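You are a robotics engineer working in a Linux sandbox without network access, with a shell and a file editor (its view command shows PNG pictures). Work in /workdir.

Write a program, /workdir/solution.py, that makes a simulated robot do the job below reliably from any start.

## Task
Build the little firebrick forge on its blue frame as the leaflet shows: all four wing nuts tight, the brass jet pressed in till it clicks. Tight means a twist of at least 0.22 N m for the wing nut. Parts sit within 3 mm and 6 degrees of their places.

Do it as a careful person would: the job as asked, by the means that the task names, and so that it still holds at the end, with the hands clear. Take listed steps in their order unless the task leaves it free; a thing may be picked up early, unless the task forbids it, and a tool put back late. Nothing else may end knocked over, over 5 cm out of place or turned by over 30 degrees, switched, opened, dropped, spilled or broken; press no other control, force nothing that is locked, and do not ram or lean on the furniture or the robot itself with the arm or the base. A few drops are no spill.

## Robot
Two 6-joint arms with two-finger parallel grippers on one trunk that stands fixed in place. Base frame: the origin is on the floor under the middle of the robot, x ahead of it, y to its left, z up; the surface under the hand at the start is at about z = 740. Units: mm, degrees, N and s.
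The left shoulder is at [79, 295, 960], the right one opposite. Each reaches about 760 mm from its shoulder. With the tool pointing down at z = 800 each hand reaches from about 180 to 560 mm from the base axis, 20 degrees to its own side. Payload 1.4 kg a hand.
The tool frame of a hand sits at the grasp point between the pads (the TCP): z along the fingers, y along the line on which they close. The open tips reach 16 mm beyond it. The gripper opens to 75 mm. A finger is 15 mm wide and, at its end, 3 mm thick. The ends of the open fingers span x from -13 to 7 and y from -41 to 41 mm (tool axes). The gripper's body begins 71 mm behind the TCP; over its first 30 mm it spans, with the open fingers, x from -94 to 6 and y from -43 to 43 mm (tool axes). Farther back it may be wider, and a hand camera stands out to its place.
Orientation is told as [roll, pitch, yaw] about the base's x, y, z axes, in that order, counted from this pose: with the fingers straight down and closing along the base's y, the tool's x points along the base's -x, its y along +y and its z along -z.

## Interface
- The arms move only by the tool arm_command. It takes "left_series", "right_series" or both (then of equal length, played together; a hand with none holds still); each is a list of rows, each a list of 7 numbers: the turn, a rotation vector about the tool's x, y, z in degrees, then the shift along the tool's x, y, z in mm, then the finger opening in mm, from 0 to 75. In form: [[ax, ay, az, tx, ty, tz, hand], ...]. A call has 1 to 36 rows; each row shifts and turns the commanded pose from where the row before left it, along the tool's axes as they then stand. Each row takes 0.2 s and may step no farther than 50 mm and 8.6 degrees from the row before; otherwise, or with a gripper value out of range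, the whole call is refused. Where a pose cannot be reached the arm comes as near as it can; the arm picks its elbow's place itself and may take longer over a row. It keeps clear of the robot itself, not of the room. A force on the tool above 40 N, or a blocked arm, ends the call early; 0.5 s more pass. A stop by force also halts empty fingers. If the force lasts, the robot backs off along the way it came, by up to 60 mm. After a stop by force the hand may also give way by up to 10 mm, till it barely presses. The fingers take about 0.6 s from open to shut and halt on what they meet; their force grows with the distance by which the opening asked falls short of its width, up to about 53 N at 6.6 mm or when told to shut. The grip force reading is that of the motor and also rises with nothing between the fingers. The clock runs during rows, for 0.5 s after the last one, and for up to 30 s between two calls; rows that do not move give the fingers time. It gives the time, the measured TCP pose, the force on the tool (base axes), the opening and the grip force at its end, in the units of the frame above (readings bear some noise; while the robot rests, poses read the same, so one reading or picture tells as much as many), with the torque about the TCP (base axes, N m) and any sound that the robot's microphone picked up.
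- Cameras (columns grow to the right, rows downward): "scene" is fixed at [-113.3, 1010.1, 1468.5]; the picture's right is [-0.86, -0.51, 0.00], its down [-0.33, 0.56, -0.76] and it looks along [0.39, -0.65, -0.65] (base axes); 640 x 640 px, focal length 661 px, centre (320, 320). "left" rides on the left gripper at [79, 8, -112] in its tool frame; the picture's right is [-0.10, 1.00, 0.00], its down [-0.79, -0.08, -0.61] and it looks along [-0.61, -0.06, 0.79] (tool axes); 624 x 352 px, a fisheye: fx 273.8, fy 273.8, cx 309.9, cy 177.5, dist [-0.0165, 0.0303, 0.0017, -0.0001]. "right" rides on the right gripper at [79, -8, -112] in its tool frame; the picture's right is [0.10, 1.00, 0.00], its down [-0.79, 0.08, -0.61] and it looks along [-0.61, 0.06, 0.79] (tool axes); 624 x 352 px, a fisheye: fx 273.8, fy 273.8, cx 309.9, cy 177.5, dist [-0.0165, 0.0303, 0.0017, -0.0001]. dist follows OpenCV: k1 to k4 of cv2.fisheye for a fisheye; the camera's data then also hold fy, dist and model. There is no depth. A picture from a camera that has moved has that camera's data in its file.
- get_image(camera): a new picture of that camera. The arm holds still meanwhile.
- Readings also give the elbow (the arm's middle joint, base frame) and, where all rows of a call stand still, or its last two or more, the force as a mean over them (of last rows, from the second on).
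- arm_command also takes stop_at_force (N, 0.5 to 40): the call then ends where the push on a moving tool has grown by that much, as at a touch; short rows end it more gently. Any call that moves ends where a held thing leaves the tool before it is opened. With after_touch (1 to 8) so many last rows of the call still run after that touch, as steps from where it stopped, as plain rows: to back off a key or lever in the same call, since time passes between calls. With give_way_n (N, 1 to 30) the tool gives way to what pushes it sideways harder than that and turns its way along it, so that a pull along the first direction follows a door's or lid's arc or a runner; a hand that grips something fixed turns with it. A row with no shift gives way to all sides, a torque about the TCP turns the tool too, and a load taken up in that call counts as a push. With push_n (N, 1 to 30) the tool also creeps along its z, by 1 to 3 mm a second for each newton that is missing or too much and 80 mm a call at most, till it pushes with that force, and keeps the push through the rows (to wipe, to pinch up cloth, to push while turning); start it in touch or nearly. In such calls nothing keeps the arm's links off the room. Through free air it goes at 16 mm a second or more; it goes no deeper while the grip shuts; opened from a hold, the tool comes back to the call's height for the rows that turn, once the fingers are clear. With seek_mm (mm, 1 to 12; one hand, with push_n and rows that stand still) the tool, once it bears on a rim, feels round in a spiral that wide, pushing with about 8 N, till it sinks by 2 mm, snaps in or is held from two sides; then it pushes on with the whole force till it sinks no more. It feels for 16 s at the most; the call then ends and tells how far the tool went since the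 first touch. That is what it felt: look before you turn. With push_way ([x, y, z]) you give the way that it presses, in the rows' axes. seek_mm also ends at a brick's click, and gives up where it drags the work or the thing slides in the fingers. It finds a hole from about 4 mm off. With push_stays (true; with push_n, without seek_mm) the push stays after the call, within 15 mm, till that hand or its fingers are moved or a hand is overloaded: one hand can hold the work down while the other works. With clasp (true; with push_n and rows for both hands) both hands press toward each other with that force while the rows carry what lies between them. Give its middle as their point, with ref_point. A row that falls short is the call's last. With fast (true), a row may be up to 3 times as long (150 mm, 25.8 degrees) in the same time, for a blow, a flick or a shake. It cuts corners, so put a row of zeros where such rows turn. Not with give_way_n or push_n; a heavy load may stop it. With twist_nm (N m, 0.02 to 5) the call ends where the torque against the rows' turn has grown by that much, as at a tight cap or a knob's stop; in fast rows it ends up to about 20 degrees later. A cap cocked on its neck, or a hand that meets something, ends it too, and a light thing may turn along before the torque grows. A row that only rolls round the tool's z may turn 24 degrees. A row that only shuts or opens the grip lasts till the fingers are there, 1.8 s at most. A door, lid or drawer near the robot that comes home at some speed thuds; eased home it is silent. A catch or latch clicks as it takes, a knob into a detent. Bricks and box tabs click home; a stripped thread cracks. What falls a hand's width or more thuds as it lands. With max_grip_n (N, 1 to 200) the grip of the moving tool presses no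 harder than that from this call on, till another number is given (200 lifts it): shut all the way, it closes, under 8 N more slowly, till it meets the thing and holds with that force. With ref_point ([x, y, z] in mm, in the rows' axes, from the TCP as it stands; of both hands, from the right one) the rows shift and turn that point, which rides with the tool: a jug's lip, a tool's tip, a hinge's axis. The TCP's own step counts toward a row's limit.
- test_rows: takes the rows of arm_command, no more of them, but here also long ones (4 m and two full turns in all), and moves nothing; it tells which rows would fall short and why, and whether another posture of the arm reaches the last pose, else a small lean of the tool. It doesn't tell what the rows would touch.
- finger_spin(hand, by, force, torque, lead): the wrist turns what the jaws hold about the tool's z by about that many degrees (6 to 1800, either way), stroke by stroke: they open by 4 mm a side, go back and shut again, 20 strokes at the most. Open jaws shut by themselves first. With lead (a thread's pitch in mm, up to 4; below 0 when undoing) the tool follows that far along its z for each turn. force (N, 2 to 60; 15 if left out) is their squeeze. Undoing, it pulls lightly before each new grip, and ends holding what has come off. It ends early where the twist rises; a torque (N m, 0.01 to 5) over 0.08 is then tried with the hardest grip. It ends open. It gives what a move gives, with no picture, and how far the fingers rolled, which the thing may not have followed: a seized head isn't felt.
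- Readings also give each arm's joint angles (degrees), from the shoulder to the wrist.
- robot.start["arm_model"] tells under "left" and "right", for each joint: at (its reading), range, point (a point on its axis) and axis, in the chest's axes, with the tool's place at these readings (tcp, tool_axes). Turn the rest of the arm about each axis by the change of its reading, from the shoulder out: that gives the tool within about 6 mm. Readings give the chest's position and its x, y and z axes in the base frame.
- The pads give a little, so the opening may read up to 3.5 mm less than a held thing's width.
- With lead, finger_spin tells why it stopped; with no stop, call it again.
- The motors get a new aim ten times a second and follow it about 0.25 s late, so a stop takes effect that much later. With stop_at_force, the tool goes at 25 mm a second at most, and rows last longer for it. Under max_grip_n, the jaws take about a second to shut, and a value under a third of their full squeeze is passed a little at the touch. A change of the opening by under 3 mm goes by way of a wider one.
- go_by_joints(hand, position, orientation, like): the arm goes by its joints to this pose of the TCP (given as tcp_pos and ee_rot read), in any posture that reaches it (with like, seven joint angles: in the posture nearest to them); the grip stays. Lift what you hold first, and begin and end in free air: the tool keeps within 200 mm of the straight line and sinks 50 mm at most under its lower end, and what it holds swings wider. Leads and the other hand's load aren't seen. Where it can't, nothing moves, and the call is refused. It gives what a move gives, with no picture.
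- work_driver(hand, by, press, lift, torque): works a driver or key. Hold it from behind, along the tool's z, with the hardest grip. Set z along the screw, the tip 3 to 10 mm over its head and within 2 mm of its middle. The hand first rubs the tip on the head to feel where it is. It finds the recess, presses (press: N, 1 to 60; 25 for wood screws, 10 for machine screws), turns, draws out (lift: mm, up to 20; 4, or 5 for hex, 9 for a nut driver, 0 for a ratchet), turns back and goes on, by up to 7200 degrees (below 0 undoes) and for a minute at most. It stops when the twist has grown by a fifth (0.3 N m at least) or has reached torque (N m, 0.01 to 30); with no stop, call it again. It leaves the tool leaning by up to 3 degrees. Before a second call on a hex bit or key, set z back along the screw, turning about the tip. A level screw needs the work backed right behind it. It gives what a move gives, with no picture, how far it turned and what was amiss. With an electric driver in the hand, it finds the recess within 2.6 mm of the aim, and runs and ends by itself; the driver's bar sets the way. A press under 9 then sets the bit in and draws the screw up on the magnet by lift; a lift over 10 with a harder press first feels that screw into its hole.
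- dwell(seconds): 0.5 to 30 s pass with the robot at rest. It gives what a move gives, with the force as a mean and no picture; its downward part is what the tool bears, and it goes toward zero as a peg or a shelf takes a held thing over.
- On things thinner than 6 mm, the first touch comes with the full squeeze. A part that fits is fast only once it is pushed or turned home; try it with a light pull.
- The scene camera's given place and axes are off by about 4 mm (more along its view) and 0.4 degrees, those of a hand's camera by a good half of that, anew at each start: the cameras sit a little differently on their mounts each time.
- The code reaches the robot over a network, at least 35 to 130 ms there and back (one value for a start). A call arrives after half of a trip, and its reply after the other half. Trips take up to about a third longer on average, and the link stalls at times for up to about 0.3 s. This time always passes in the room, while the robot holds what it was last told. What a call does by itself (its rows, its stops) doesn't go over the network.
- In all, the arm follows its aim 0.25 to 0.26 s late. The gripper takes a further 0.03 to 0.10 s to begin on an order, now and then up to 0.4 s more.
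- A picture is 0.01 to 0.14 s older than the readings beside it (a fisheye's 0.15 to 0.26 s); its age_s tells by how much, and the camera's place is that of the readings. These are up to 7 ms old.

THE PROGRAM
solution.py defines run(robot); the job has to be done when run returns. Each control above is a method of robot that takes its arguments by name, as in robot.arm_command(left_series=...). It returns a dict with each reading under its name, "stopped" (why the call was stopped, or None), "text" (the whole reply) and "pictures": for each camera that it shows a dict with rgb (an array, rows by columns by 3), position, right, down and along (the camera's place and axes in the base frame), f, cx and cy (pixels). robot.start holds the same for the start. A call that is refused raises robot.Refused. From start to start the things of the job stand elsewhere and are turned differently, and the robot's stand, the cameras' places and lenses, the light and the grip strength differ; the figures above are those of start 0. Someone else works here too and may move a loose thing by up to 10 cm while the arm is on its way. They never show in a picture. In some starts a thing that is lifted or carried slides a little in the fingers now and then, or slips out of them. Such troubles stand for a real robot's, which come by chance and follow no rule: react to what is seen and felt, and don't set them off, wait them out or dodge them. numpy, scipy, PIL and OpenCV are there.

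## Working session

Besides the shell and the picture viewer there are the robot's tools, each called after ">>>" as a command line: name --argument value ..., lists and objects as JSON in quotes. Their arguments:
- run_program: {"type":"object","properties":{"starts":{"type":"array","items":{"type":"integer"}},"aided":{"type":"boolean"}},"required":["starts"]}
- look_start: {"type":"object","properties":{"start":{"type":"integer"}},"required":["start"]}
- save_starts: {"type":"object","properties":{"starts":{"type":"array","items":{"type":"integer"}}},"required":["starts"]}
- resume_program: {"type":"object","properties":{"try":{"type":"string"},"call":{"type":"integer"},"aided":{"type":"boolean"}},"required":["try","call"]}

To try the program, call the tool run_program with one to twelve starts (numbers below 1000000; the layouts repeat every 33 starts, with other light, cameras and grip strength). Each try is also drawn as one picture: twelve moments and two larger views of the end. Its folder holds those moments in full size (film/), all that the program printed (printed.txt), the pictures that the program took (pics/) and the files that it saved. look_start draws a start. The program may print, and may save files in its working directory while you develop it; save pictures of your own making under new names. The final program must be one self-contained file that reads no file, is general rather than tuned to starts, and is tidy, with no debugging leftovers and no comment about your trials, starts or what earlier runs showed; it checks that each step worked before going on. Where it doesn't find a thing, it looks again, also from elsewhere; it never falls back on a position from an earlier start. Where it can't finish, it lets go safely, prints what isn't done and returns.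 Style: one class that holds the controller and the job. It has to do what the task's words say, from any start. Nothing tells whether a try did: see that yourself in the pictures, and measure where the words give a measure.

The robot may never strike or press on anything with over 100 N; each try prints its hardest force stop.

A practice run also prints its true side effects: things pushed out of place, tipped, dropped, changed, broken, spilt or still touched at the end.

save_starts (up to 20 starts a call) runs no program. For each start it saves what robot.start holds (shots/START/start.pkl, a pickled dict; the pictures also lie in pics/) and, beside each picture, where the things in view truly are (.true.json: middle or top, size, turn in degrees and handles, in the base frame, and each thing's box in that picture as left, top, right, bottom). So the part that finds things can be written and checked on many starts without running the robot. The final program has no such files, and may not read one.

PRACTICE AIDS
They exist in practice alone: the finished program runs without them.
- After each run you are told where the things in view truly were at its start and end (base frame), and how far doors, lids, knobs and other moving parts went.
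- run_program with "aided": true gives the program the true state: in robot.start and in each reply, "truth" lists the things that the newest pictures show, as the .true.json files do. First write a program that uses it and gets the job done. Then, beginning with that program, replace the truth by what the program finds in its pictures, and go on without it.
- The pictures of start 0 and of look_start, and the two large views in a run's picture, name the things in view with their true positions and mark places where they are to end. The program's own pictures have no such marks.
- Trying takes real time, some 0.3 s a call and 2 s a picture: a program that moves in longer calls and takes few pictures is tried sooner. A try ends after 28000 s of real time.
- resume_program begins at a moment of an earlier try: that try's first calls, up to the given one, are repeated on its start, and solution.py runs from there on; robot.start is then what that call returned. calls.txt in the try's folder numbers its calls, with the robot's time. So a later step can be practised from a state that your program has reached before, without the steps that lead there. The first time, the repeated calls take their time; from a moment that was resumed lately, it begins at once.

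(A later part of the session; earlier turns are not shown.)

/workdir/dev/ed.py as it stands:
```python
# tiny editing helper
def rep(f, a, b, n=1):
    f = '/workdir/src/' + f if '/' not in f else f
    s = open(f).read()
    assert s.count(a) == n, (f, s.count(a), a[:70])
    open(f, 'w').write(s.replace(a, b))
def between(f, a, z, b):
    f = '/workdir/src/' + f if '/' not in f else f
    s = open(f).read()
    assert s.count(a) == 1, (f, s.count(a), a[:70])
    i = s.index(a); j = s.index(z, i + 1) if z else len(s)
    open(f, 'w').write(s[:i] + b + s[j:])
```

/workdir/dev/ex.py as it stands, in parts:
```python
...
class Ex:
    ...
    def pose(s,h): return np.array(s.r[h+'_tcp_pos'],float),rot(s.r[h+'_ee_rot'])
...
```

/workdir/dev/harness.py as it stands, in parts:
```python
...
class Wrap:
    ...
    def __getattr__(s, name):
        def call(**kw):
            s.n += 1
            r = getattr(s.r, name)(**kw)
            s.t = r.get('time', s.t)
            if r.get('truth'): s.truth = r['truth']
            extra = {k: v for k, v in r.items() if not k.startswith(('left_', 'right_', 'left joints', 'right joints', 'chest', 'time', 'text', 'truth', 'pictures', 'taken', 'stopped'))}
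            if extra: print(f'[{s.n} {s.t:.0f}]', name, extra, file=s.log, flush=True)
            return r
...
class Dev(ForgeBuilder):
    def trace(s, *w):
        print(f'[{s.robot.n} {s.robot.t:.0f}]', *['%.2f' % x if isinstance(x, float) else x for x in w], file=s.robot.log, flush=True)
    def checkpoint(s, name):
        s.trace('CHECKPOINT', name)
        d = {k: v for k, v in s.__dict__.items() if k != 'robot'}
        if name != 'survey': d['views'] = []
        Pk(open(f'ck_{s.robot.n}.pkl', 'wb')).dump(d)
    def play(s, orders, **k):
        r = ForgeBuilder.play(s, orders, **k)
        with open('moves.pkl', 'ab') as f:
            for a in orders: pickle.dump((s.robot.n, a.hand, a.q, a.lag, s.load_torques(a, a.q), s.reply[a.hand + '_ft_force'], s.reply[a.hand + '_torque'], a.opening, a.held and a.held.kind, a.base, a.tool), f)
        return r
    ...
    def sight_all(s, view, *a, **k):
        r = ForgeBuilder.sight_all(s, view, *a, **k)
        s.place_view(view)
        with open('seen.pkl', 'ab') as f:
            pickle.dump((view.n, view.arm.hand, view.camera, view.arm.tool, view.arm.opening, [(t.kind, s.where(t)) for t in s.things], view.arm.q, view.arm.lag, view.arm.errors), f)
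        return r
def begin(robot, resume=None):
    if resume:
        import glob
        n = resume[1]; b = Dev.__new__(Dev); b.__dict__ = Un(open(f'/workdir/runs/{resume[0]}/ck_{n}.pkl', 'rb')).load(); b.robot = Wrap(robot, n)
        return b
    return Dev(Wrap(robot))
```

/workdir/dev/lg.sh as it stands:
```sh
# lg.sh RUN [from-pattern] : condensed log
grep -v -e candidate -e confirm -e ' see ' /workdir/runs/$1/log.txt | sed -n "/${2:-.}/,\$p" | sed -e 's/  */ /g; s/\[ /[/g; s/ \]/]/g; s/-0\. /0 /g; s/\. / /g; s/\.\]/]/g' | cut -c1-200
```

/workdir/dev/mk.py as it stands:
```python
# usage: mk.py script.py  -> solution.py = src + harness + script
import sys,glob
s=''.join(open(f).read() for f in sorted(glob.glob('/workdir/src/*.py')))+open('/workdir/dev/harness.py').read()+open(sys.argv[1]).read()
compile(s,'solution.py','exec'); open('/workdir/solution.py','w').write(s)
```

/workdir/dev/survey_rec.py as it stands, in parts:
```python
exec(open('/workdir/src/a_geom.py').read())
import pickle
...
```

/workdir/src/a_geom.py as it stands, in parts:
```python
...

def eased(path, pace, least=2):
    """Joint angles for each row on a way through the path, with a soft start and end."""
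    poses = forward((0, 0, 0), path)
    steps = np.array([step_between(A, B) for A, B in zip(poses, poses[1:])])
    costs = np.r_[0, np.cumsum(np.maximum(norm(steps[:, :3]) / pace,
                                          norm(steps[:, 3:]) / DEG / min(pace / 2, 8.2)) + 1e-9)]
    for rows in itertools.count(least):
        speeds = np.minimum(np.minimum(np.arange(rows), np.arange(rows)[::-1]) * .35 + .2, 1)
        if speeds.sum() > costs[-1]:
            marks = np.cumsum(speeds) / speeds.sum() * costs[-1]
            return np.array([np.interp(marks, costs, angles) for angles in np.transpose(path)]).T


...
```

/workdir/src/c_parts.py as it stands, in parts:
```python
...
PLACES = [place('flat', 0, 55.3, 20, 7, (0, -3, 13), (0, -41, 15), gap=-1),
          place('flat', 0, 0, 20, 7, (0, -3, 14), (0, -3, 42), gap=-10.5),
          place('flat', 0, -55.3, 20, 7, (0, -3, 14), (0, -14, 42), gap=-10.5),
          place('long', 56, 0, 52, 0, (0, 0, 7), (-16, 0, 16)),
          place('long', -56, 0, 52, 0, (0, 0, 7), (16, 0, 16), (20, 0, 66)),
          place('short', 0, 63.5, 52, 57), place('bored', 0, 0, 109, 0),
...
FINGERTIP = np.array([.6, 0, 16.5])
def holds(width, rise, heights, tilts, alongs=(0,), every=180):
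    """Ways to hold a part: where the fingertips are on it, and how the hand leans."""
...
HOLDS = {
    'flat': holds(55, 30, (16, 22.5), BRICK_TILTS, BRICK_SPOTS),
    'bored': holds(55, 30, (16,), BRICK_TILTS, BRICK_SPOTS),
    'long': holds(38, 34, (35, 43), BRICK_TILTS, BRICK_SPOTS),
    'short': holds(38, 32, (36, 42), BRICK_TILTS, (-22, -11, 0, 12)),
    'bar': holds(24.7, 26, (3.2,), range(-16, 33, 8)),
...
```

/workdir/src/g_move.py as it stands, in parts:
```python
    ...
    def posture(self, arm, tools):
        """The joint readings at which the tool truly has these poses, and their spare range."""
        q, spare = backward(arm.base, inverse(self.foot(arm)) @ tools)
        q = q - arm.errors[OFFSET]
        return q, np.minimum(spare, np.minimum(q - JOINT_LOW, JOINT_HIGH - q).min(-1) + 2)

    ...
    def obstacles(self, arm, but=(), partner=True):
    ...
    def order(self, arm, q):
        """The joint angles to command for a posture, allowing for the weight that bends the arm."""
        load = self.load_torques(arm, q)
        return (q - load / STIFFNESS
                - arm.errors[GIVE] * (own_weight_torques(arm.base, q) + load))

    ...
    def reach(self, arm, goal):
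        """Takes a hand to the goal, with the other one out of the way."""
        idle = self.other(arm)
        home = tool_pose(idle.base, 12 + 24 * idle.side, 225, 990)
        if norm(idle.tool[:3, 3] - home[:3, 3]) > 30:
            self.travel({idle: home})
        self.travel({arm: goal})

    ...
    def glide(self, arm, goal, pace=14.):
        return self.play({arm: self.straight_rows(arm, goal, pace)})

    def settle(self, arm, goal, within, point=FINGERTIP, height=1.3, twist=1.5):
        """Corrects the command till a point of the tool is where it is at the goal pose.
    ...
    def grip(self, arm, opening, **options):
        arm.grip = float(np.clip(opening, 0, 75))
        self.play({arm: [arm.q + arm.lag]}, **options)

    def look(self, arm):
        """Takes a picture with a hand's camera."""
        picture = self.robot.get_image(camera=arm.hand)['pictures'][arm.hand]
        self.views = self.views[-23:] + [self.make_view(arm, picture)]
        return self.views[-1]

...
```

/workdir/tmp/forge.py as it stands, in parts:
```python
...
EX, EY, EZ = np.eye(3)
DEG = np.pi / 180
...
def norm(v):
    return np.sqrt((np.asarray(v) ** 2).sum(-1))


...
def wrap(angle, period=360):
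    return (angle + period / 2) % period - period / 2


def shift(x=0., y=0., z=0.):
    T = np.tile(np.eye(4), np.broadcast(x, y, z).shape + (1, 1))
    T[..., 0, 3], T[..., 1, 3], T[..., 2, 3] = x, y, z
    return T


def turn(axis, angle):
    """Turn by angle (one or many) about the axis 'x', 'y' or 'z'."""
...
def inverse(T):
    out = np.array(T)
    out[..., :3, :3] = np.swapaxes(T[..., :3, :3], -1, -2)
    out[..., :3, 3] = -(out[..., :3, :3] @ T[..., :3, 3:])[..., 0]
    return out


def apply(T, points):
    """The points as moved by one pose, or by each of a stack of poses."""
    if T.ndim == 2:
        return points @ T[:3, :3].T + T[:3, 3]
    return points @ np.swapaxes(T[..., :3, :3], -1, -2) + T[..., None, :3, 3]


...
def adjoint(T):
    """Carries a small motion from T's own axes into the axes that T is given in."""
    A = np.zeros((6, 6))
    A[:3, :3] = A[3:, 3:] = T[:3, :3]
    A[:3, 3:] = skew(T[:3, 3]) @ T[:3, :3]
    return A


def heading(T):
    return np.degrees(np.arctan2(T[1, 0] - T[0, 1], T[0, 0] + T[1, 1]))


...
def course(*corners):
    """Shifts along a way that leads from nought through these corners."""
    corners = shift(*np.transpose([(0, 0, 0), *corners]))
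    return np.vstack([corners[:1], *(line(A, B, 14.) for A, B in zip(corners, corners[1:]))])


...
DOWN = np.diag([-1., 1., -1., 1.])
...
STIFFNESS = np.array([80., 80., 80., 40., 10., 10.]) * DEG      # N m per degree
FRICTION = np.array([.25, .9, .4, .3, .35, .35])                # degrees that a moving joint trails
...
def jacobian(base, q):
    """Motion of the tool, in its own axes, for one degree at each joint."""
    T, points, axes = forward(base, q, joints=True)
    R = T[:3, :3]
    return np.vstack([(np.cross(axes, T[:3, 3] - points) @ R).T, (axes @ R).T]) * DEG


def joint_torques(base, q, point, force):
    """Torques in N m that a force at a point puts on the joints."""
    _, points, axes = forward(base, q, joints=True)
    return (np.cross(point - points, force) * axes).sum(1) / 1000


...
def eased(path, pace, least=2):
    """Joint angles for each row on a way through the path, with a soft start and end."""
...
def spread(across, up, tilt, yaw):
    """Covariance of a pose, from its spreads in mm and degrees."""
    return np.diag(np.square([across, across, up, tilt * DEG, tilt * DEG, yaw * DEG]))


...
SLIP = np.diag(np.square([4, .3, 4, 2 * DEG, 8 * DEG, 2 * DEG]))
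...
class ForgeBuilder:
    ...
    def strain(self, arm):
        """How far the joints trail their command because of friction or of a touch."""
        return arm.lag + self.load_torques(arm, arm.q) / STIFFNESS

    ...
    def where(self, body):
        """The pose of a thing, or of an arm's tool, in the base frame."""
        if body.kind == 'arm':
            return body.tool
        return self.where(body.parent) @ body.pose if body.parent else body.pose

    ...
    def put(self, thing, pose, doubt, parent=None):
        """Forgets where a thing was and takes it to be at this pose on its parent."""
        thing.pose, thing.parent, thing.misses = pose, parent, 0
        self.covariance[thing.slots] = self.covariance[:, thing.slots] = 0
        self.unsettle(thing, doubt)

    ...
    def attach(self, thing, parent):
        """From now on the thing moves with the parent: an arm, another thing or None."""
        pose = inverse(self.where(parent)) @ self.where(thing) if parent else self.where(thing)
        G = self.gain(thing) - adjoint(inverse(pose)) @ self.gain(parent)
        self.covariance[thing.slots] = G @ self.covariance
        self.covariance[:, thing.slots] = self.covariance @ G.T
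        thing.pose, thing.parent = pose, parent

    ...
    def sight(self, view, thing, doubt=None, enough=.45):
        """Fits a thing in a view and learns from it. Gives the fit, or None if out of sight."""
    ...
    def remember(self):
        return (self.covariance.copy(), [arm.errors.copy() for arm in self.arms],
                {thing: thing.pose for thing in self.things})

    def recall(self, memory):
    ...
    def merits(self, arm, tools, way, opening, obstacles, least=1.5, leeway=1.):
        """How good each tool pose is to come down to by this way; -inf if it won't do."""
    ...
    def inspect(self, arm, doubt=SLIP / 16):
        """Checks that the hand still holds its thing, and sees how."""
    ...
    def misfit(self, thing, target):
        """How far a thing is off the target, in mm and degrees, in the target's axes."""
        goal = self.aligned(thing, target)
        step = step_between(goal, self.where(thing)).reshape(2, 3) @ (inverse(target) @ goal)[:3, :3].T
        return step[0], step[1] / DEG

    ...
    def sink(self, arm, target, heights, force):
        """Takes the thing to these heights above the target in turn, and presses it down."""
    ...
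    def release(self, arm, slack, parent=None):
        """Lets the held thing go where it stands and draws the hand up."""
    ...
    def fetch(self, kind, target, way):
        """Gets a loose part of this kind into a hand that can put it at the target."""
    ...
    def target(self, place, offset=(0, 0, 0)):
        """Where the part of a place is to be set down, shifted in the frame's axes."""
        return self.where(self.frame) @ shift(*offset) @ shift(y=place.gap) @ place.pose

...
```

```bash
cd /workdir && cat > dev/x_b.py <<'E'
def twist(b,arm,axis,angle,force,drop=0):
    n=int(abs(angle)/6)+2
    poses=shift(z=-np.linspace(0,drop,n))@shift(*axis)@turn('z',np.linspace(0,angle,n))@shift(*-axis)@arm.tool
    path,spare=b.posture(arm,poses)
    orders=np.array([b.order(arm,q)+joint_torques(arm.base,q,axis,-force*EZ)/STIFFNESS for q in path])
    orders+=.8*np.clip(3*np.gradient(path,axis=0),-FRICTION,FRICTION)
    b.play({arm:eased(orders,30)})
def run(robot):
    b=begin(robot,('025_start9',354)); L,R=b.arms
    HOLDS['nut']=holds(14,32,(2,),(22,))
    try:
        b.glide(L,shift(z=30)@L.tool)
        p=min(PLACES[11:15],key=lambda p:norm(b.target(p)[:2,3]-(360,-82)))
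        way=course(35*EZ)
        arm=b.fetch('nut',b.target(p),way); nut=arm.held
        b.checkpoint('picked')
        c=b.target(p)[:3,3]; bearing=np.degrees(np.arctan2(*(c-arm.base)[1::-1]))
        tool=b.target(p)@inverse(nut.pose); h=heading(tool@DOWN)
        b.reach(arm,shift(*c+35*EZ)@turn('z',bearing+70-h)@shift(*-c)@tool); b.inspect(arm,SLIP/4)
        b.checkpoint('above')
        trim=np.zeros(2)
        for k in range(6):
            b.sink(arm,b.target(p)@shift(*trim),[19,10],1.5)
            off,spin=b.misfit(nut,b.target(p)); b.trace('peck',trim,off,spin,b.strain(arm))
            trim-=.6*off[:2]
            if norm(off[:2])<.9: break
        b.checkpoint('on')
        for k in range(4):
            twist(b,arm,b.where(nut)[:3,3],-35,3); b.inspect(arm)
            b.trace('twist',*b.misfit(nut,b.target(p)),b.strain(arm),b.reply[arm.hand+'_torque'])
        b.checkpoint('twisted')
        b.glide(arm,shift(z=8)@arm.tool); b.inspect(arm)
        b.trace('pull',*b.misfit(nut,b.target(p)),b.strain(arm),b.reply[arm.hand+'_torque'])
    except Exception as e:
        traceback.print_exc(limit=-2,file=b.robot.log); b.robot.log.flush()
E
python dev/mk.py dev/x_b.py; sed -i "s/'taken', 'stopped'/'taken', 'stopped', 'age'/" dev/harness.py; grep -m2 get_image runs/025_start9/log.txt
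```

```text
(no output)
```

>>> resume_program --try "025_start9" --call 354

```text
start 9: the program ran to its end; ended at 510 s after 1 calls; force stops 0; side effects: none; picture: runs/026_start9/film.png
truly, at the start (base frame, mm): forge frame middle [451.0, 1.0, 822.0], turned -79.0 degrees; flat firebrick middle [291.0, 186.0, 756.0], turned -3.0 degrees; flat firebrick middle [490.0, 171.0, 756.0], turned -2.0 degrees; flat firebrick middle [301.0, 264.0, 756.0], turned 2.0 degrees; flat firebrick middle [504.0, 285.0, 756.0], turned 0.0 degrees; flat firebrick middle [300.0, 412.0, 756.0], turned 169.0 degrees; bored firebrick middle [476.0, 367.0, 756.0], turned 9.0 degrees; long firebrick middle [470.0, -145.0, 768.0], turned -91.0 degrees; clamp bar middle [233.0, -34.0, 745.0], turned -88.0 degrees; long firebrick middle [504.0, -231.0, 768.0], turned -87.0 degrees; clamp bar middle [298.0, 41.0, 745.0], turned -86.0 degrees; short firebrick middle [653.0, -301.0, 768.0], turned -179.0 degrees; burner nozzle middle [264.0, -398.0, 763.0], turned -7.0 degrees; burner pipe middle [324.0, -298.0, 796.0], turned -111.0 degrees; air bell middle [468.0, -413.0, 765.0], turned 94.0 degrees; wing nut middle [308.0, -142.0, 749.0], turned 107.0 degrees
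truly, at the end (base frame, mm): forge frame middle [415.0, 1.0, 822.0], turned -89.0 degrees; flat firebrick middle [359.0, 2.0, 865.0], turned -91.0 degrees; flat firebrick middle [359.0, 2.0, 776.0], turned -90.0 degrees; flat firebrick middle [414.0, 2.0, 776.0], turned -90.0 degrees; flat firebrick middle [469.0, 3.0, 776.0], turned -90.0 degrees; flat firebrick middle [472.0, -1.0, 865.0], turned 91.0 degrees; bored firebrick middle [414.0, 1.0, 865.0], turned -91.0 degrees; long firebrick middle [414.0, -55.0, 820.0], turned -90.0 degrees; clamp bar middle [469.0, 1.0, 886.0], turned -89.0 degrees; long firebrick middle [414.0, 57.0, 820.0], turned -89.0 degrees; clamp bar middle [360.0, -1.0, 886.0], turned -89.0 degrees; burner nozzle middle [264.0, -398.0, 763.0], turned -7.0 degrees; burner pipe middle [324.0, -298.0, 796.0], turned -111.0 degrees; air bell middle [468.0, -413.0, 765.0], turned 94.0 degrees; wing nut middle [308.0, -142.0, 749.0], turned 107.0 degrees; wing nut middle [489.0, -337.0, 749.0], turned 137.0 degrees
```

```bash
cd /workdir && sh dev/lg.sh 026_start9 | grep -v get_image| cut -c1-150 | head -90; tail -2 runs/025_start9/calls.txt
```

```text
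[355 510] FETCH nut -inf [0, 0]
Traceback (most recent call last):
 File "solution.py", line 1949, in run
 arm=b.fetch('nut',b.target(p),way); nut=arm.held
 File "solution.py", line 1726, in fetch
 raise Setback(f'no way to bring a {kind} to its place')
<run_path>.Setback: no way to bring a nut to its place
353 508.4 s arm_command
354 508.5 s get_image
```

```bash
cd /workdir && sed -i "s/b.fetch('nut',b.target(p),way)/b.fetch('nut',shift(z=11)@b.target(p),way)/" dev/x_b.py && python dev/mk.py dev/x_b.py
```

```text
(no output)
```

>>> resume_program --try "025_start9" --call 354

```text
start 9: the program ran to its end; ended at 547 s after 32 calls; force stops 0; side effects: bf nut is still touched; picture: runs/027_start9/film.png
truly, at the start (base frame, mm): forge frame middle [451.0, 1.0, 822.0], turned -79.0 degrees; flat firebrick middle [291.0, 186.0, 756.0], turned -3.0 degrees; flat firebrick middle [490.0, 171.0, 756.0], turned -2.0 degrees; flat firebrick middle [301.0, 264.0, 756.0], turned 2.0 degrees; flat firebrick middle [504.0, 285.0, 756.0], turned 0.0 degrees; flat firebrick middle [300.0, 412.0, 756.0], turned 169.0 degrees; bored firebrick middle [476.0, 367.0, 756.0], turned 9.0 degrees; long firebrick middle [470.0, -145.0, 768.0], turned -91.0 degrees; clamp bar middle [233.0, -34.0, 745.0], turned -88.0 degrees; long firebrick middle [504.0, -231.0, 768.0], turned -87.0 degrees; clamp bar middle [298.0, 41.0, 745.0], turned -86.0 degrees; short firebrick middle [653.0, -301.0, 768.0], turned -179.0 degrees; burner nozzle middle [264.0, -398.0, 763.0], turned -7.0 degrees; burner pipe middle [324.0, -298.0, 796.0], turned -111.0 degrees; air bell middle [468.0, -413.0, 765.0], turned 94.0 degrees; wing nut middle [308.0, -142.0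, 749.0], turned 107.0 degrees
truly, at the end (base frame, mm): forge frame middle [415.0, 1.0, 822.0], turned -89.0 degrees; flat firebrick middle [359.0, 2.0, 865.0], turned -91.0 degrees; flat firebrick middle [359.0, 1.0, 776.0], turned -90.0 degrees; flat firebrick middle [414.0, 2.0, 776.0], turned -90.0 degrees; flat firebrick middle [469.0, 3.0, 776.0], turned -90.0 degrees; flat firebrick middle [472.0, -1.0, 865.0], turned 91.0 degrees; bored firebrick middle [414.0, 1.0, 865.0], turned -91.0 degrees; long firebrick middle [414.0, -55.0, 820.0], turned -90.0 degrees; clamp bar middle [469.0, 1.0, 886.0], turned -89.0 degrees; long firebrick middle [414.0, 57.0, 820.0], turned -89.0 degrees; clamp bar middle [360.0, -1.0, 886.0], turned -89.0 degrees; burner nozzle middle [264.0, -398.0, 763.0], turned -7.0 degrees; burner pipe middle [324.0, -298.0, 796.0], turned -111.0 degrees; air bell middle [468.0, -413.0, 765.0], turned 94.0 degrees; wing nut middle [360.0, -81.0, 906.0], turned 58.0 degrees; wing nut middle [489.0, -337.0, 749.0], turned 137.0 degrees
```

```bash
cd /workdir && sh dev/lg.sh 027_start9 | grep -v get_image| cut -c1-150 | head -90
```

```text
[355 510] FETCH nut 15.25 [1, 1]
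[355 510] PICK nut left [304.2 -137.8 759.6] tilt 22 [0 0 4.1] [-63.3 51.9 80.3 22 1.9 2.7]
[356 514] excess [0.2 0.3 1.2 -1.4 -0.3 -0.2]
[357 515] then [0.2 0.4 0.4 -0.3 -0.3 -0.2]
[363 519] settle 5 [0.6 2.7 -2.2] -4.91
[367 523] settle 2 [1 -1.5 0.3] -0.07
[368 524] grip 13.50
[370 525] inhand [0.1 0.3 0.5] [-0.4 -1.2 -2.3]
[370 525] CHECKPOINT picked
[372 531] inhand [-0.7 0 -0.4] [0.1 1.1 0.4]
[372 531] CHECKPOINT above
[374 534] inhand [0.2 -0.1 0.2] [-0.4 -0.1 -0.3]
[374 534] peck [0 0] [0.8 -0.4 12.3] [0.2 0.2 0] [0 0.5 0.3 0 -0.6 -0.1]
[376 536] inhand [0.1 0 0.1] [0.6 -0.6 0.4]
[376 536] peck [-0.5 0.3] [0.1 -0.8 7.8] [-0.2 -0.5 -0] [0.1 0.1 0.3 0 -0.6 -0.2]
[376 536] CHECKPOINT on
[378 539] inhand [-0.3 0 -0.2] [0.2 0.1 -0.1]
[378 539] twist [0.2 -0.2 7] [-0.3 -0.2 0] [0.2 -0.1 1.5 -0.6 -1.2 -0.8] [-0.09, -0.04, 0.09]
[380 541] inhand [0.6 -0.1 0.4] [0.2 -0.4 0.4]
[380 541] twist [0.1 -0.6 7.1] [-0.6 0.4 0] [0.1 0.6 1.2 -0.1 -0.7 -0.6] [0.1, 0.02, 0.08]
[382 543] inhand [0.1 0.1 0.1] [0.1 -0.1 -0.5]
[382 543] twist [-0.3 -0.7 7.3] [-0.1 1 0] [0.2 1.7 0.2 0.6 -0.6 -0.8] [-0.08, -0.02, 0.07]
[384 546] inhand [0.4 -0.1 0.2] [0.3 -0.3 0.9]
[384 546] twist [-0.9 -0.2 7.4] [0.3 1.7 0] [0.1 1.2 0.9 -0.2 -0.3 -0.5] [-0.14, -0.25, 0.06]
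[384 546] CHECKPOINT twisted
[386 547] inhand [0.4 -0.1 0.3] [-0.2 0.7 0.1]
[386 547] pull [-1.2 -0.1 7.8] [-0.1 1.3 0] [0 -0.1 -1.5 1.2 0 0.2] [-0.1, -0.06, -0.03]
```

```bash
cd /workdir && python - <<'E'
s=open('/workdir/dev/x_b.py').read()
open('/workdir/dev/x_tw.py','w').write(s[:s.index('def run')])
E
cat dev/x_tw.py > dev/x_b.py; cat >> dev/x_b.py <<'E'
def nutlook(b,arm,nut,p):
    view=b.look(arm); b.things.remove(nut); b.sight_all(view); b.things.append(nut)
    before=b.remember(); res=[]
    for yaw in range(0,180,20):
        b.put(nut,shift(*p.pose[:2,3],nut.pose[2,3])@turn('z',yaw),spread(.4,1.5,.5,10),b.frame)
        f=b.sight(view,nut)
        res.append((f.met if f else 0,wrap(heading(nut.pose),180),nut.pose[2,3],f and f.count,b.remember())); b.recall(before)
    res.sort(key=lambda r:-r[0]); b.recall(res[0][-1]); b.sight_all(view)
    b.trace('nut',*['%.2f %.0f %.1f %s|'%r[:4] for r in res[:6]])
def run(robot):
    b=begin(robot,('027_start9',384)); arm,R=b.arms
    try:
        p=min(PLACES[11:15],key=lambda p:norm(b.target(p)[:2,3]-(360,-82))); nut=arm.held; c=b.target(p)[:3,3]
        q=arm.q
        for F in (3,6):
            b.play({arm:[q+joint_torques(arm.base,q,c,F*EZ)/STIFFNESS]*2}); b.trace('pull',F,*b.misfit(nut,b.target(p)),b.strain(arm))
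        b.release(arm,16,b.frame); nutlook(b,arm,nut,p)
        h=holds(0,28,(2,),(19,),every=20); tools=b.target(p)@h.headings@h.poses[0]
        m=b.merits(arm,tools,h.way,0,b.obstacles(arm,b.things)); tool=tools[m.argmax()]
        a=np.arange(0,-360,-30)*DEG; ring=np.c_[np.cos(a),np.sin(a),0*a]; ring=9*ring+np.clip(2*ring,-1,1)*(8,4,0)
        ring=ring@turn('z',heading(tool@DOWN))[:3,:3].T
        arm.grip=0; b.reach(arm,shift(*ring[0]+30*EZ)@tool); nutlook(b,arm,nut,p)
        k=np.abs(ring@b.where(nut)[:3,0]).argmin(); ring=np.roll(ring,-k,0)
        b.glide(arm,shift(*ring[0]*1.1+25*EZ)@tool); b.glide(arm,shift(*ring[0])@tool); b.settle(arm,shift(*ring[0])@tool,2)
        J=(adjoint(inverse(shift(*apply(arm.tool,FINGERTIP)))@arm.tool)@jacobian(arm.base,arm.q))[:3]
        dq=np.zeros((12,6)); dq[:,2:5]=np.linalg.solve(J[:,2:5],(ring+(tool-arm.tool)[:3,3]).T).T
        rows=arm.q+dq+.8*np.clip(np.roll(dq,-1,0)-np.roll(dq,1,0),-FRICTION,FRICTION); rows=np.roll(rows,-1,0)
        for k in range(4):
            b.play({arm:rows[3*k:3*k+3]}); b.trace('quarter',apply(arm.tool,FINGERTIP)-c,ring[(3*k+3)%12],b.strain(arm))
        nutlook(b,arm,nut,p)
        for k in range(8):
            b.play({arm:rows}); b.trace('round',apply(arm.tool,FINGERTIP)-c,b.strain(arm)); nutlook(b,arm,nut,p)
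            if nut.pose[2,3]<151.8: break
        b.checkpoint('run')
    except Exception as e:
        traceback.print_exc(limit=-2,file=b.robot.log); b.robot.log.flush()
E
python dev/mk.py dev/x_b.py
```

```text
(no output)
```

>>> resume_program --try "027_start9" --call 384

```text
start 9: the program ran to its end; ended at 595 s after 33 calls; force stops 0; side effects: bf nut is still touched; picture: runs/028_start9/film.png
truly, at the start (base frame, mm): forge frame middle [451.0, 1.0, 822.0], turned -79.0 degrees; flat firebrick middle [291.0, 186.0, 756.0], turned -3.0 degrees; flat firebrick middle [490.0, 171.0, 756.0], turned -2.0 degrees; flat firebrick middle [301.0, 264.0, 756.0], turned 2.0 degrees; flat firebrick middle [504.0, 285.0, 756.0], turned 0.0 degrees; flat firebrick middle [300.0, 412.0, 756.0], turned 169.0 degrees; bored firebrick middle [476.0, 367.0, 756.0], turned 9.0 degrees; long firebrick middle [470.0, -145.0, 768.0], turned -91.0 degrees; clamp bar middle [233.0, -34.0, 745.0], turned -88.0 degrees; long firebrick middle [504.0, -231.0, 768.0], turned -87.0 degrees; clamp bar middle [298.0, 41.0, 745.0], turned -86.0 degrees; short firebrick middle [653.0, -301.0, 768.0], turned -179.0 degrees; burner nozzle middle [264.0, -398.0, 763.0], turned -7.0 degrees; burner pipe middle [324.0, -298.0, 796.0], turned -111.0 degrees; air bell middle [468.0, -413.0, 765.0], turned 94.0 degrees; wing nut middle [308.0, -142.0, 749.0], turned 107.0 degrees
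truly, at the end (base frame, mm): forge frame middle [415.0, 1.0, 822.0], turned -89.0 degrees; flat firebrick middle [359.0, 2.0, 865.0], turned -91.0 degrees; flat firebrick middle [359.0, 1.0, 776.0], turned -90.0 degrees; flat firebrick middle [414.0, 2.0, 776.0], turned -90.0 degrees; flat firebrick middle [469.0, 3.0, 776.0], turned -90.0 degrees; flat firebrick middle [472.0, -1.0, 865.0], turned 91.0 degrees; bored firebrick middle [414.0, 1.0, 865.0], turned -91.0 degrees; long firebrick middle [414.0, -55.0, 820.0], turned -90.0 degrees; clamp bar middle [469.0, 1.0, 886.0], turned -89.0 degrees; long firebrick middle [414.0, 57.0, 820.0], turned -89.0 degrees; clamp bar middle [360.0, -1.0, 886.0], turned -89.0 degrees; burner nozzle middle [264.0, -398.0, 763.0], turned -7.0 degrees; burner pipe middle [324.0, -298.0, 796.0], turned -111.0 degrees; air bell middle [468.0, -413.0, 765.0], turned 94.0 degrees; wing nut middle [360.0, -81.0, 906.0], turned -45.0 degrees; wing nut middle [489.0, -337.0, 749.0], turned 137.0 degrees
```

```bash
cd /workdir && sh dev/lg.sh 028_start9 | grep -v get_image| cut -c1-150 | head -90
```

```text
[385 547] pull 3 [-0.7 0 8.7] [0.5 1.6 -0] [0.1 -0.8 -0.4 -0.2 -0.2 -0.1]
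[386 548] pull 6 [0.2 -1 9] [0.6 1.6 0] [0.2 -1.8 -0.9 -0.3 -0.5 -0.2]
[391 552] nut 0.79 -32 158.6 170| 0.78 -33 158.4 171| 0.78 -32 158.2 171| 0.67 -14 158.2 166| 0.51 -72 158.4 178| 0.48 8 158.2 190|
[393 556] nut 0.68 -39 157.7 213| 0.67 -26 157.6 207| 0.67 -25 157.5 208| 0.67 -25 157.4 205| 0.59 16 157.6 180| 0.56 54 157.5 181|
[396 561] settle 1 [-0.4 -0.8 -0.8] -0.04
[397 562] quarter [-9.8 15.8 4.8] [9.9 8.5 0] [0.4 0.3 0.6 -4.2 1.9 -0.2]
[398 564] quarter [-9.7 16.9 4.5] [11.1 -12.9 0] [0.2 0.9 -0.1 -7.7 -1.2 -0.1]
[399 565] quarter [-10 13.6 5.1] [-9.9 -8.5 0] [-0.3 0.8 -0.9 -3.2 -2.9 0]
[400 566] quarter [-9.6 13.7 6] [-11.1 12.9 0] [-0.2 0.4 -0.3 0.3 0.3 0]
[401 566] nut 0.74 -36 155.9 26| 0.59 -47 156.0 25| 0.00 0 157.7 None| 0.00 20 157.7 None| 0.00 40 157.7 None| 0.00 60 157.7 None|
[402 570] round [-8.1 14.5 6.4] [-0.2 0.4 -0.2 0.3 0 0.3]
[403 570] nut 0.90 -26 155.5 16| 0.65 -20 155.3 14| 0.00 0 155.5 None| 0.00 20 155.5 None| 0.00 40 155.5 None| 0.00 60 155.5 None|
[404 573] round [-7.8 14.1 6.8] [-0.2 0.2 0.2 0 -0.2 0.2]
[405 573] nut 0.74 -66 155.5 25| 0.67 -76 154.6 25| 0.66 73 154.0 18| 0.00 0 155.8 None| 0.00 20 155.8 None| 0.00 40 155.8 None|
[406 576] round [2.6 11.3 7.1] [-0.6 0.2 0 1.9 -1 0.4]
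[407 576] nut 0.71 82 157.7 84| 0.68 85 157.5 88| 0.67 -75 154.4 97| 0.63 -5 157.5 43| 0.61 -64 154.6 100| 0.61 50 157.3 67|
[408 580] round [-6.8 14.8 5.2] [-0.2 0.2 -0.1 0.3 -0.5 0.3]
[409 580] nut 0.00 0 157.7 None| 0.00 20 157.7 None| 0.00 40 157.7 None| 0.00 60 157.7 None| 0.00 80 157.7 None| 0.00 -80 157.7 None|
[410 584] round [10.6 2.9 9] [-0.6 -0.1 0.4 4 -1.2 0.5]
[411 584] nut 0.69 57 159.4 90| 0.63 61 158.8 94| 0.62 72 155.8 105| 0.58 -74 159.1 117| 0.56 -59 159.0 124| 0.54 10 156.8 135|
[412 588] round [12.1 -3.3 11.5] [-0.6 -0.1 0.8 4.9 -1 0.6]
[413 588] see
[413 588] nut 0.68 58 158.6 131| 0.66 54 158.7 131| 0.61 72 158.5 144| 0.52 -89 158.6 158| 0.50 4 158.5 184| 0.47 3 158.7 187|
[414 591] round [13.5 -4.8 11.2] [-0.6 -0.1 0.7 5.3 -0.6 0.5]
[415 591] nut 0.77 44 157.8 140| 0.77 44 157.8 141| 0.72 37 157.8 143| 0.59 86 157.7 156| 0.59 83 157.8 154| 0.49 -0 157.7 192|
[416 595] round [3.5 10.8 6.6] [-0.5 -0.1 0.4 1.8 -1.1 0.4]
[417 595] nut 0.82 39 157.8 43| 0.79 20 158.1 27| 0.76 47 157.6 66| 0.73 -10 157.9 46| 0.73 -8 158.0 43| 0.61 62 157.8 67|
[417 595] CHECKPOINT run
```

```bash
cd /workdir && CROP=240,150,400,290 python dev/ov.py 028_start9 3 3 -391 -393 -401 -407 -411 -415
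```

```text
(no output)
```

View /workdir/tmp/m.png

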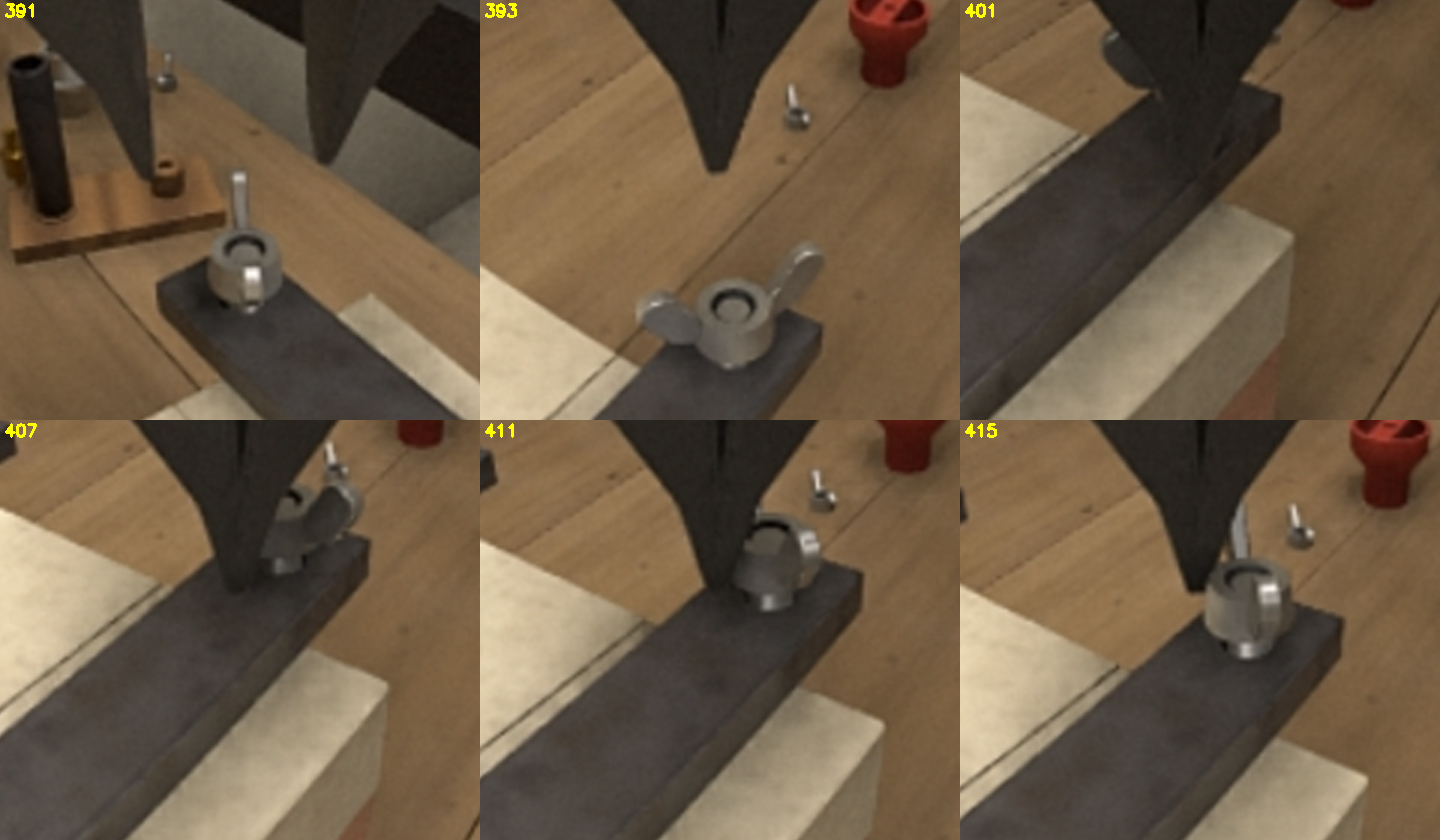

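```bash
cd /workdir && python - <<'E'
import sys; sys.path.insert(0,'/workdir/dev')
from ed import *
rep('a_geom.py',"def eased(path, pace, least=2):","def eased(path, pace, least=2, swing=8.2):")
rep('a_geom.py',"min(pace / 2, 8.2)","min(pace / 2, swing)")
s=open('/workdir/dev/x_b.py').read()
open('/workdir/dev/x_tw.py','w').write(s[s.index('def nutlook'):s.index('def run')].replace('res[:6]','res[:2]')+'''
def arc(b,arm,c,tool,a0,a1,swing,force=0):
    poses=shift(*c)@turn('z',np.linspace(a0,a1,int(abs(a1-a0)/6)+2))@tool
    path,spare=b.posture(arm,poses)
    orders=np.array([b.order(arm,q)+joint_torques(arm.base,q,c,-force*EZ)/STIFFNESS for q in path])
    orders+=.8*np.clip(3*np.gradient(path,axis=0),-FRICTION,FRICTION)
    return eased(orders,50,2,swing)
def torque(b,arm,c):
    J=adjoint(inverse(shift(*c))@arm.tool)@jacobian(arm.base,arm.q)
    dq=np.linalg.solve(J,[0,0,0,0,0,-DEG])
    return float(dq@(b.strain(arm)*STIFFNESS)), float(-b.strain(arm)[5]*STIFFNESS[5]/-arm.tool[2,2]), b.reply[arm.hand+'_torque'][2]
''')
E
cat dev/x_tw.py > dev/x_b.py; cat >> dev/x_b.py <<'E'
def run(robot):
    b=begin(robot,('027_start9',384)); arm,R=b.arms
    try:
        p=min(PLACES[11:15],key=lambda p:norm(b.target(p)[:2,3]-(360,-82))); nut=arm.held; c=b.target(p)[:3,3]
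        bearing=np.degrees(np.arctan2(*(c-arm.base)[1::-1])); tool=turn('z',bearing)@holds(14,32,(2.5,),(22,)).poses[0]
        b.attach(nut,b.frame); arm.held=None; a=-70
        for k in range(20):
            c=b.target(p)[:3,3]+max(nut.pose[2,3]-151.5,0)*EZ
            b.grip(arm,50); b.play({arm:arc(b,arm,c,tool,a,60,24)},fast=True); nutlook(b,arm,nut,p)
            b.checkpoint('open')
            b.grip(arm,0,max_grip_n=20); o=arm.opening
            ok=b.play({arm:arc(b,arm,c,tool,60,-60,8 if nut.pose[2,3]>153 else 4)},twist_nm=.15); a=wrap(heading(arm.tool@DOWN)-bearing)
            b.trace('stroke',o,arm.opening,a,b.strain(arm),*torque(b,arm,c))
            if not ok: break
        b.checkpoint('run')
    except Exception as e:
        traceback.print_exc(limit=-2,file=b.robot.log); b.robot.log.flush()
E
python dev/mk.py dev/x_b.py
```

```text
(no output)
```

>>> resume_program --try "027_start9" --call 384

```text
start 9: the program ran to its end; ended at 766 s after 85 calls; force stops 0; side effects: bf bar is still touched; bf nut is still touched; picture: runs/029_start9/film.png
truly, at the start (base frame, mm): forge frame middle [451.0, 1.0, 822.0], turned -79.0 degrees; flat firebrick middle [291.0, 186.0, 756.0], turned -3.0 degrees; flat firebrick middle [490.0, 171.0, 756.0], turned -2.0 degrees; flat firebrick middle [301.0, 264.0, 756.0], turned 2.0 degrees; flat firebrick middle [504.0, 285.0, 756.0], turned 0.0 degrees; flat firebrick middle [300.0, 412.0, 756.0], turned 169.0 degrees; bored firebrick middle [476.0, 367.0, 756.0], turned 9.0 degrees; long firebrick middle [470.0, -145.0, 768.0], turned -91.0 degrees; clamp bar middle [233.0, -34.0, 745.0], turned -88.0 degrees; long firebrick middle [504.0, -231.0, 768.0], turned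 -87.0 degrees; clamp bar middle [298.0, 41.0, 745.0], turned -86.0 degrees; short firebrick middle [653.0, -301.0, 768.0], turned -179.0 degrees; burner nozzle middle [264.0, -398.0, 763.0], turned -7.0 degrees; burner pipe middle [324.0, -298.0, 796.0], turned -111.0 degrees; air bell middle [468.0, -413.0, 765.0], turned 94.0 degrees; wing nut middle [308.0, -142.0, 749.0], turned 107.0 degrees
truly, at the end (base frame, mm): forge frame middle [415.0, 1.0, 822.0], turned -89.0 degrees; flat firebrick middle [360.0, 2.0, 865.0], turned -91.0 degrees; flat firebrick middle [359.0, 1.0, 776.0], turned -90.0 degrees; flat firebrick middle [414.0, 2.0, 776.0], turned -90.0 degrees; flat firebrick middle [469.0, 3.0, 776.0], turned -90.0 degrees; flat firebrick middle [472.0, -1.0, 865.0], turned 91.0 degrees; bored firebrick middle [415.0, 1.0, 865.0], turned -91.0 degrees; long firebrick middle [414.0, -55.0, 820.0], turned -90.0 degrees; clamp bar middle [469.0, 1.0, 886.0], turned -89.0 degrees; long firebrick middle [414.0, 57.0, 820.0], turned -89.0 degrees; clamp bar middle [359.0, 2.0, 886.0], turned -90.0 degrees; burner nozzle middle [264.0, -398.0, 763.0], turned -7.0 degrees; burner pipe middle [324.0, -298.0, 796.0], turned -111.0 degrees; air bell middle [468.0, -413.0, 765.0], turned 94.0 degrees; wing nut middle [360.0, -81.0, 900.0], turned -113.0 degrees; wing nut middle [489.0, -337.0, 749.0], turned 137.0 degrees
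```

```bash
cd /workdir && sh dev/lg.sh 029_start9 | grep -v CHECKPOINT| cut -c1-150 | head -90
```

```text
[387 550] nut 0.65 70 157.5 183| 0.65 -41 157.7 215|
[389 559] stroke 14.80 14.80 -59.95 [0.3 0.4 -0.1 0.1 -0.5 -0.4] 0.31 0.08 0.05
[392 563] nut 0.68 8 157.5 225| 0.67 -89 157.4 186|
[394 571] stroke 36.10 35.90 -59.95 [0.3 0.2 0.5 -0.4 -0.6 -0.4] -0.31 0.07 0.04
[397 574] nut 0.74 72 156.8 187| 0.74 73 156.8 187|
[399 584] stroke 14.80 14.80 -59.75 [0.3 0.6 -0.8 0.8 -0.5 -0.6] 1.13 0.12 0.05
[402 587] nut 0.65 -44 156.9 203| 0.65 -53 156.7 191|
[404 597] stroke 14.80 14.80 -59.83 [0.4 0.3 -0.3 0.3 -0.9 -0.6] 0.51 0.10 0.09
[407 601] nut 0.67 77 156.2 188| 0.64 10 156.5 227|
[409 610] stroke 35.90 35.90 -59.92 [0.3 0.3 0 0 -0.9 -0.4] 0.25 0.08 0.11
[412 613] nut 0.71 70 155.8 180| 0.68 69 155.8 182|
[414 622] stroke 14.80 14.80 -59.43 [0.3 0.6 -0.9 0.9 -0.9 -0.9] 1.31 0.17 0.04
[417 626] nut 0.64 -89 155.7 185| 0.64 75 155.5 189|
[419 635] stroke 14.80 14.80 -60.00 [0.4 0.3 -0.3 0.2 -1.2 -0.4] 0.47 0.08 0.08
[422 639] nut 0.71 -88 155.2 197| 0.70 -87 155.2 200|
[424 647] stroke 35.90 35.90 -59.66 [0.3 0.8 -0.9 0.8 -1.1 -0.7] 1.29 0.13 0.08
[427 651] nut 0.70 70 154.8 182| 0.66 -88 154.8 188|
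[429 661] stroke 14.80 14.80 -59.51 [0.4 0.6 -0.6 0.6 -1.2 -0.9] 1.02 0.16 0.14
[432 664] nut 0.68 73 154.4 184| 0.66 73 154.3 182|
[434 675] stroke 14.80 14.80 -59.62 [0.4 0.6 -1 0.9 -1.2 -0.8] 1.31 0.14 0.09
[437 678] nut 0.67 76 154.1 188| 0.66 76 154.0 184|
[439 687] stroke 36.30 36.30 -59.75 [0.4 0.5 -0.4 0.1 -1.4 -0.6] 0.62 0.11 0.06
[442 690] nut 0.69 71 153.6 183| 0.67 73 153.4 188|
[444 700] stroke 14.80 14.80 -59.96 [0.5 0.3 -0.3 0.2 -1.2 -0.5] 0.52 0.09 0.09
[447 704] nut 0.65 -50 153.7 191| 0.64 -49 153.4 190|
[449 713] stroke 14.80 14.80 -59.96 [0.5 0.3 -0.1 0 -1.4 -0.5] 0.27 0.08 0.09
[452 716] nut 0.64 7 152.8 217| 0.63 -6 152.6 218|
[454 724] stroke 36.30 36.30 -59.88 [0.5 0.3 -0.1 0 -1.8 -0.5] 0.34 0.10 0.11
[457 727] nut 0.70 72 152.1 178| 0.68 72 152.2 181|
[459 744] stroke 14.80 14.80 -59.83 [0.6 0.8 -0.7 0.7 -1.5 -0.8] 1.11 0.15 0.09
[462 747] nut 0.64 86 153.2 188| 0.63 86 152.2 178|
[464 757] stroke 14.80 14.40 -60.10 [0.6 0.6 -0.2 0.1 -1.5 -0.5] 0.50 0.09 0.03
[467 760] nut 0.67 6 151.4 210| 0.67 8 151.6 212|
[469 766] stop stopped in row 11 (left hand): the torque grew by the amount asked; the commanded pose is now the measured one
[469 766] stroke 36.30 36.30 30.87 [0 -0.1 0.2 -0.1 0 0] 0.11 -0.00 -0.05
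```

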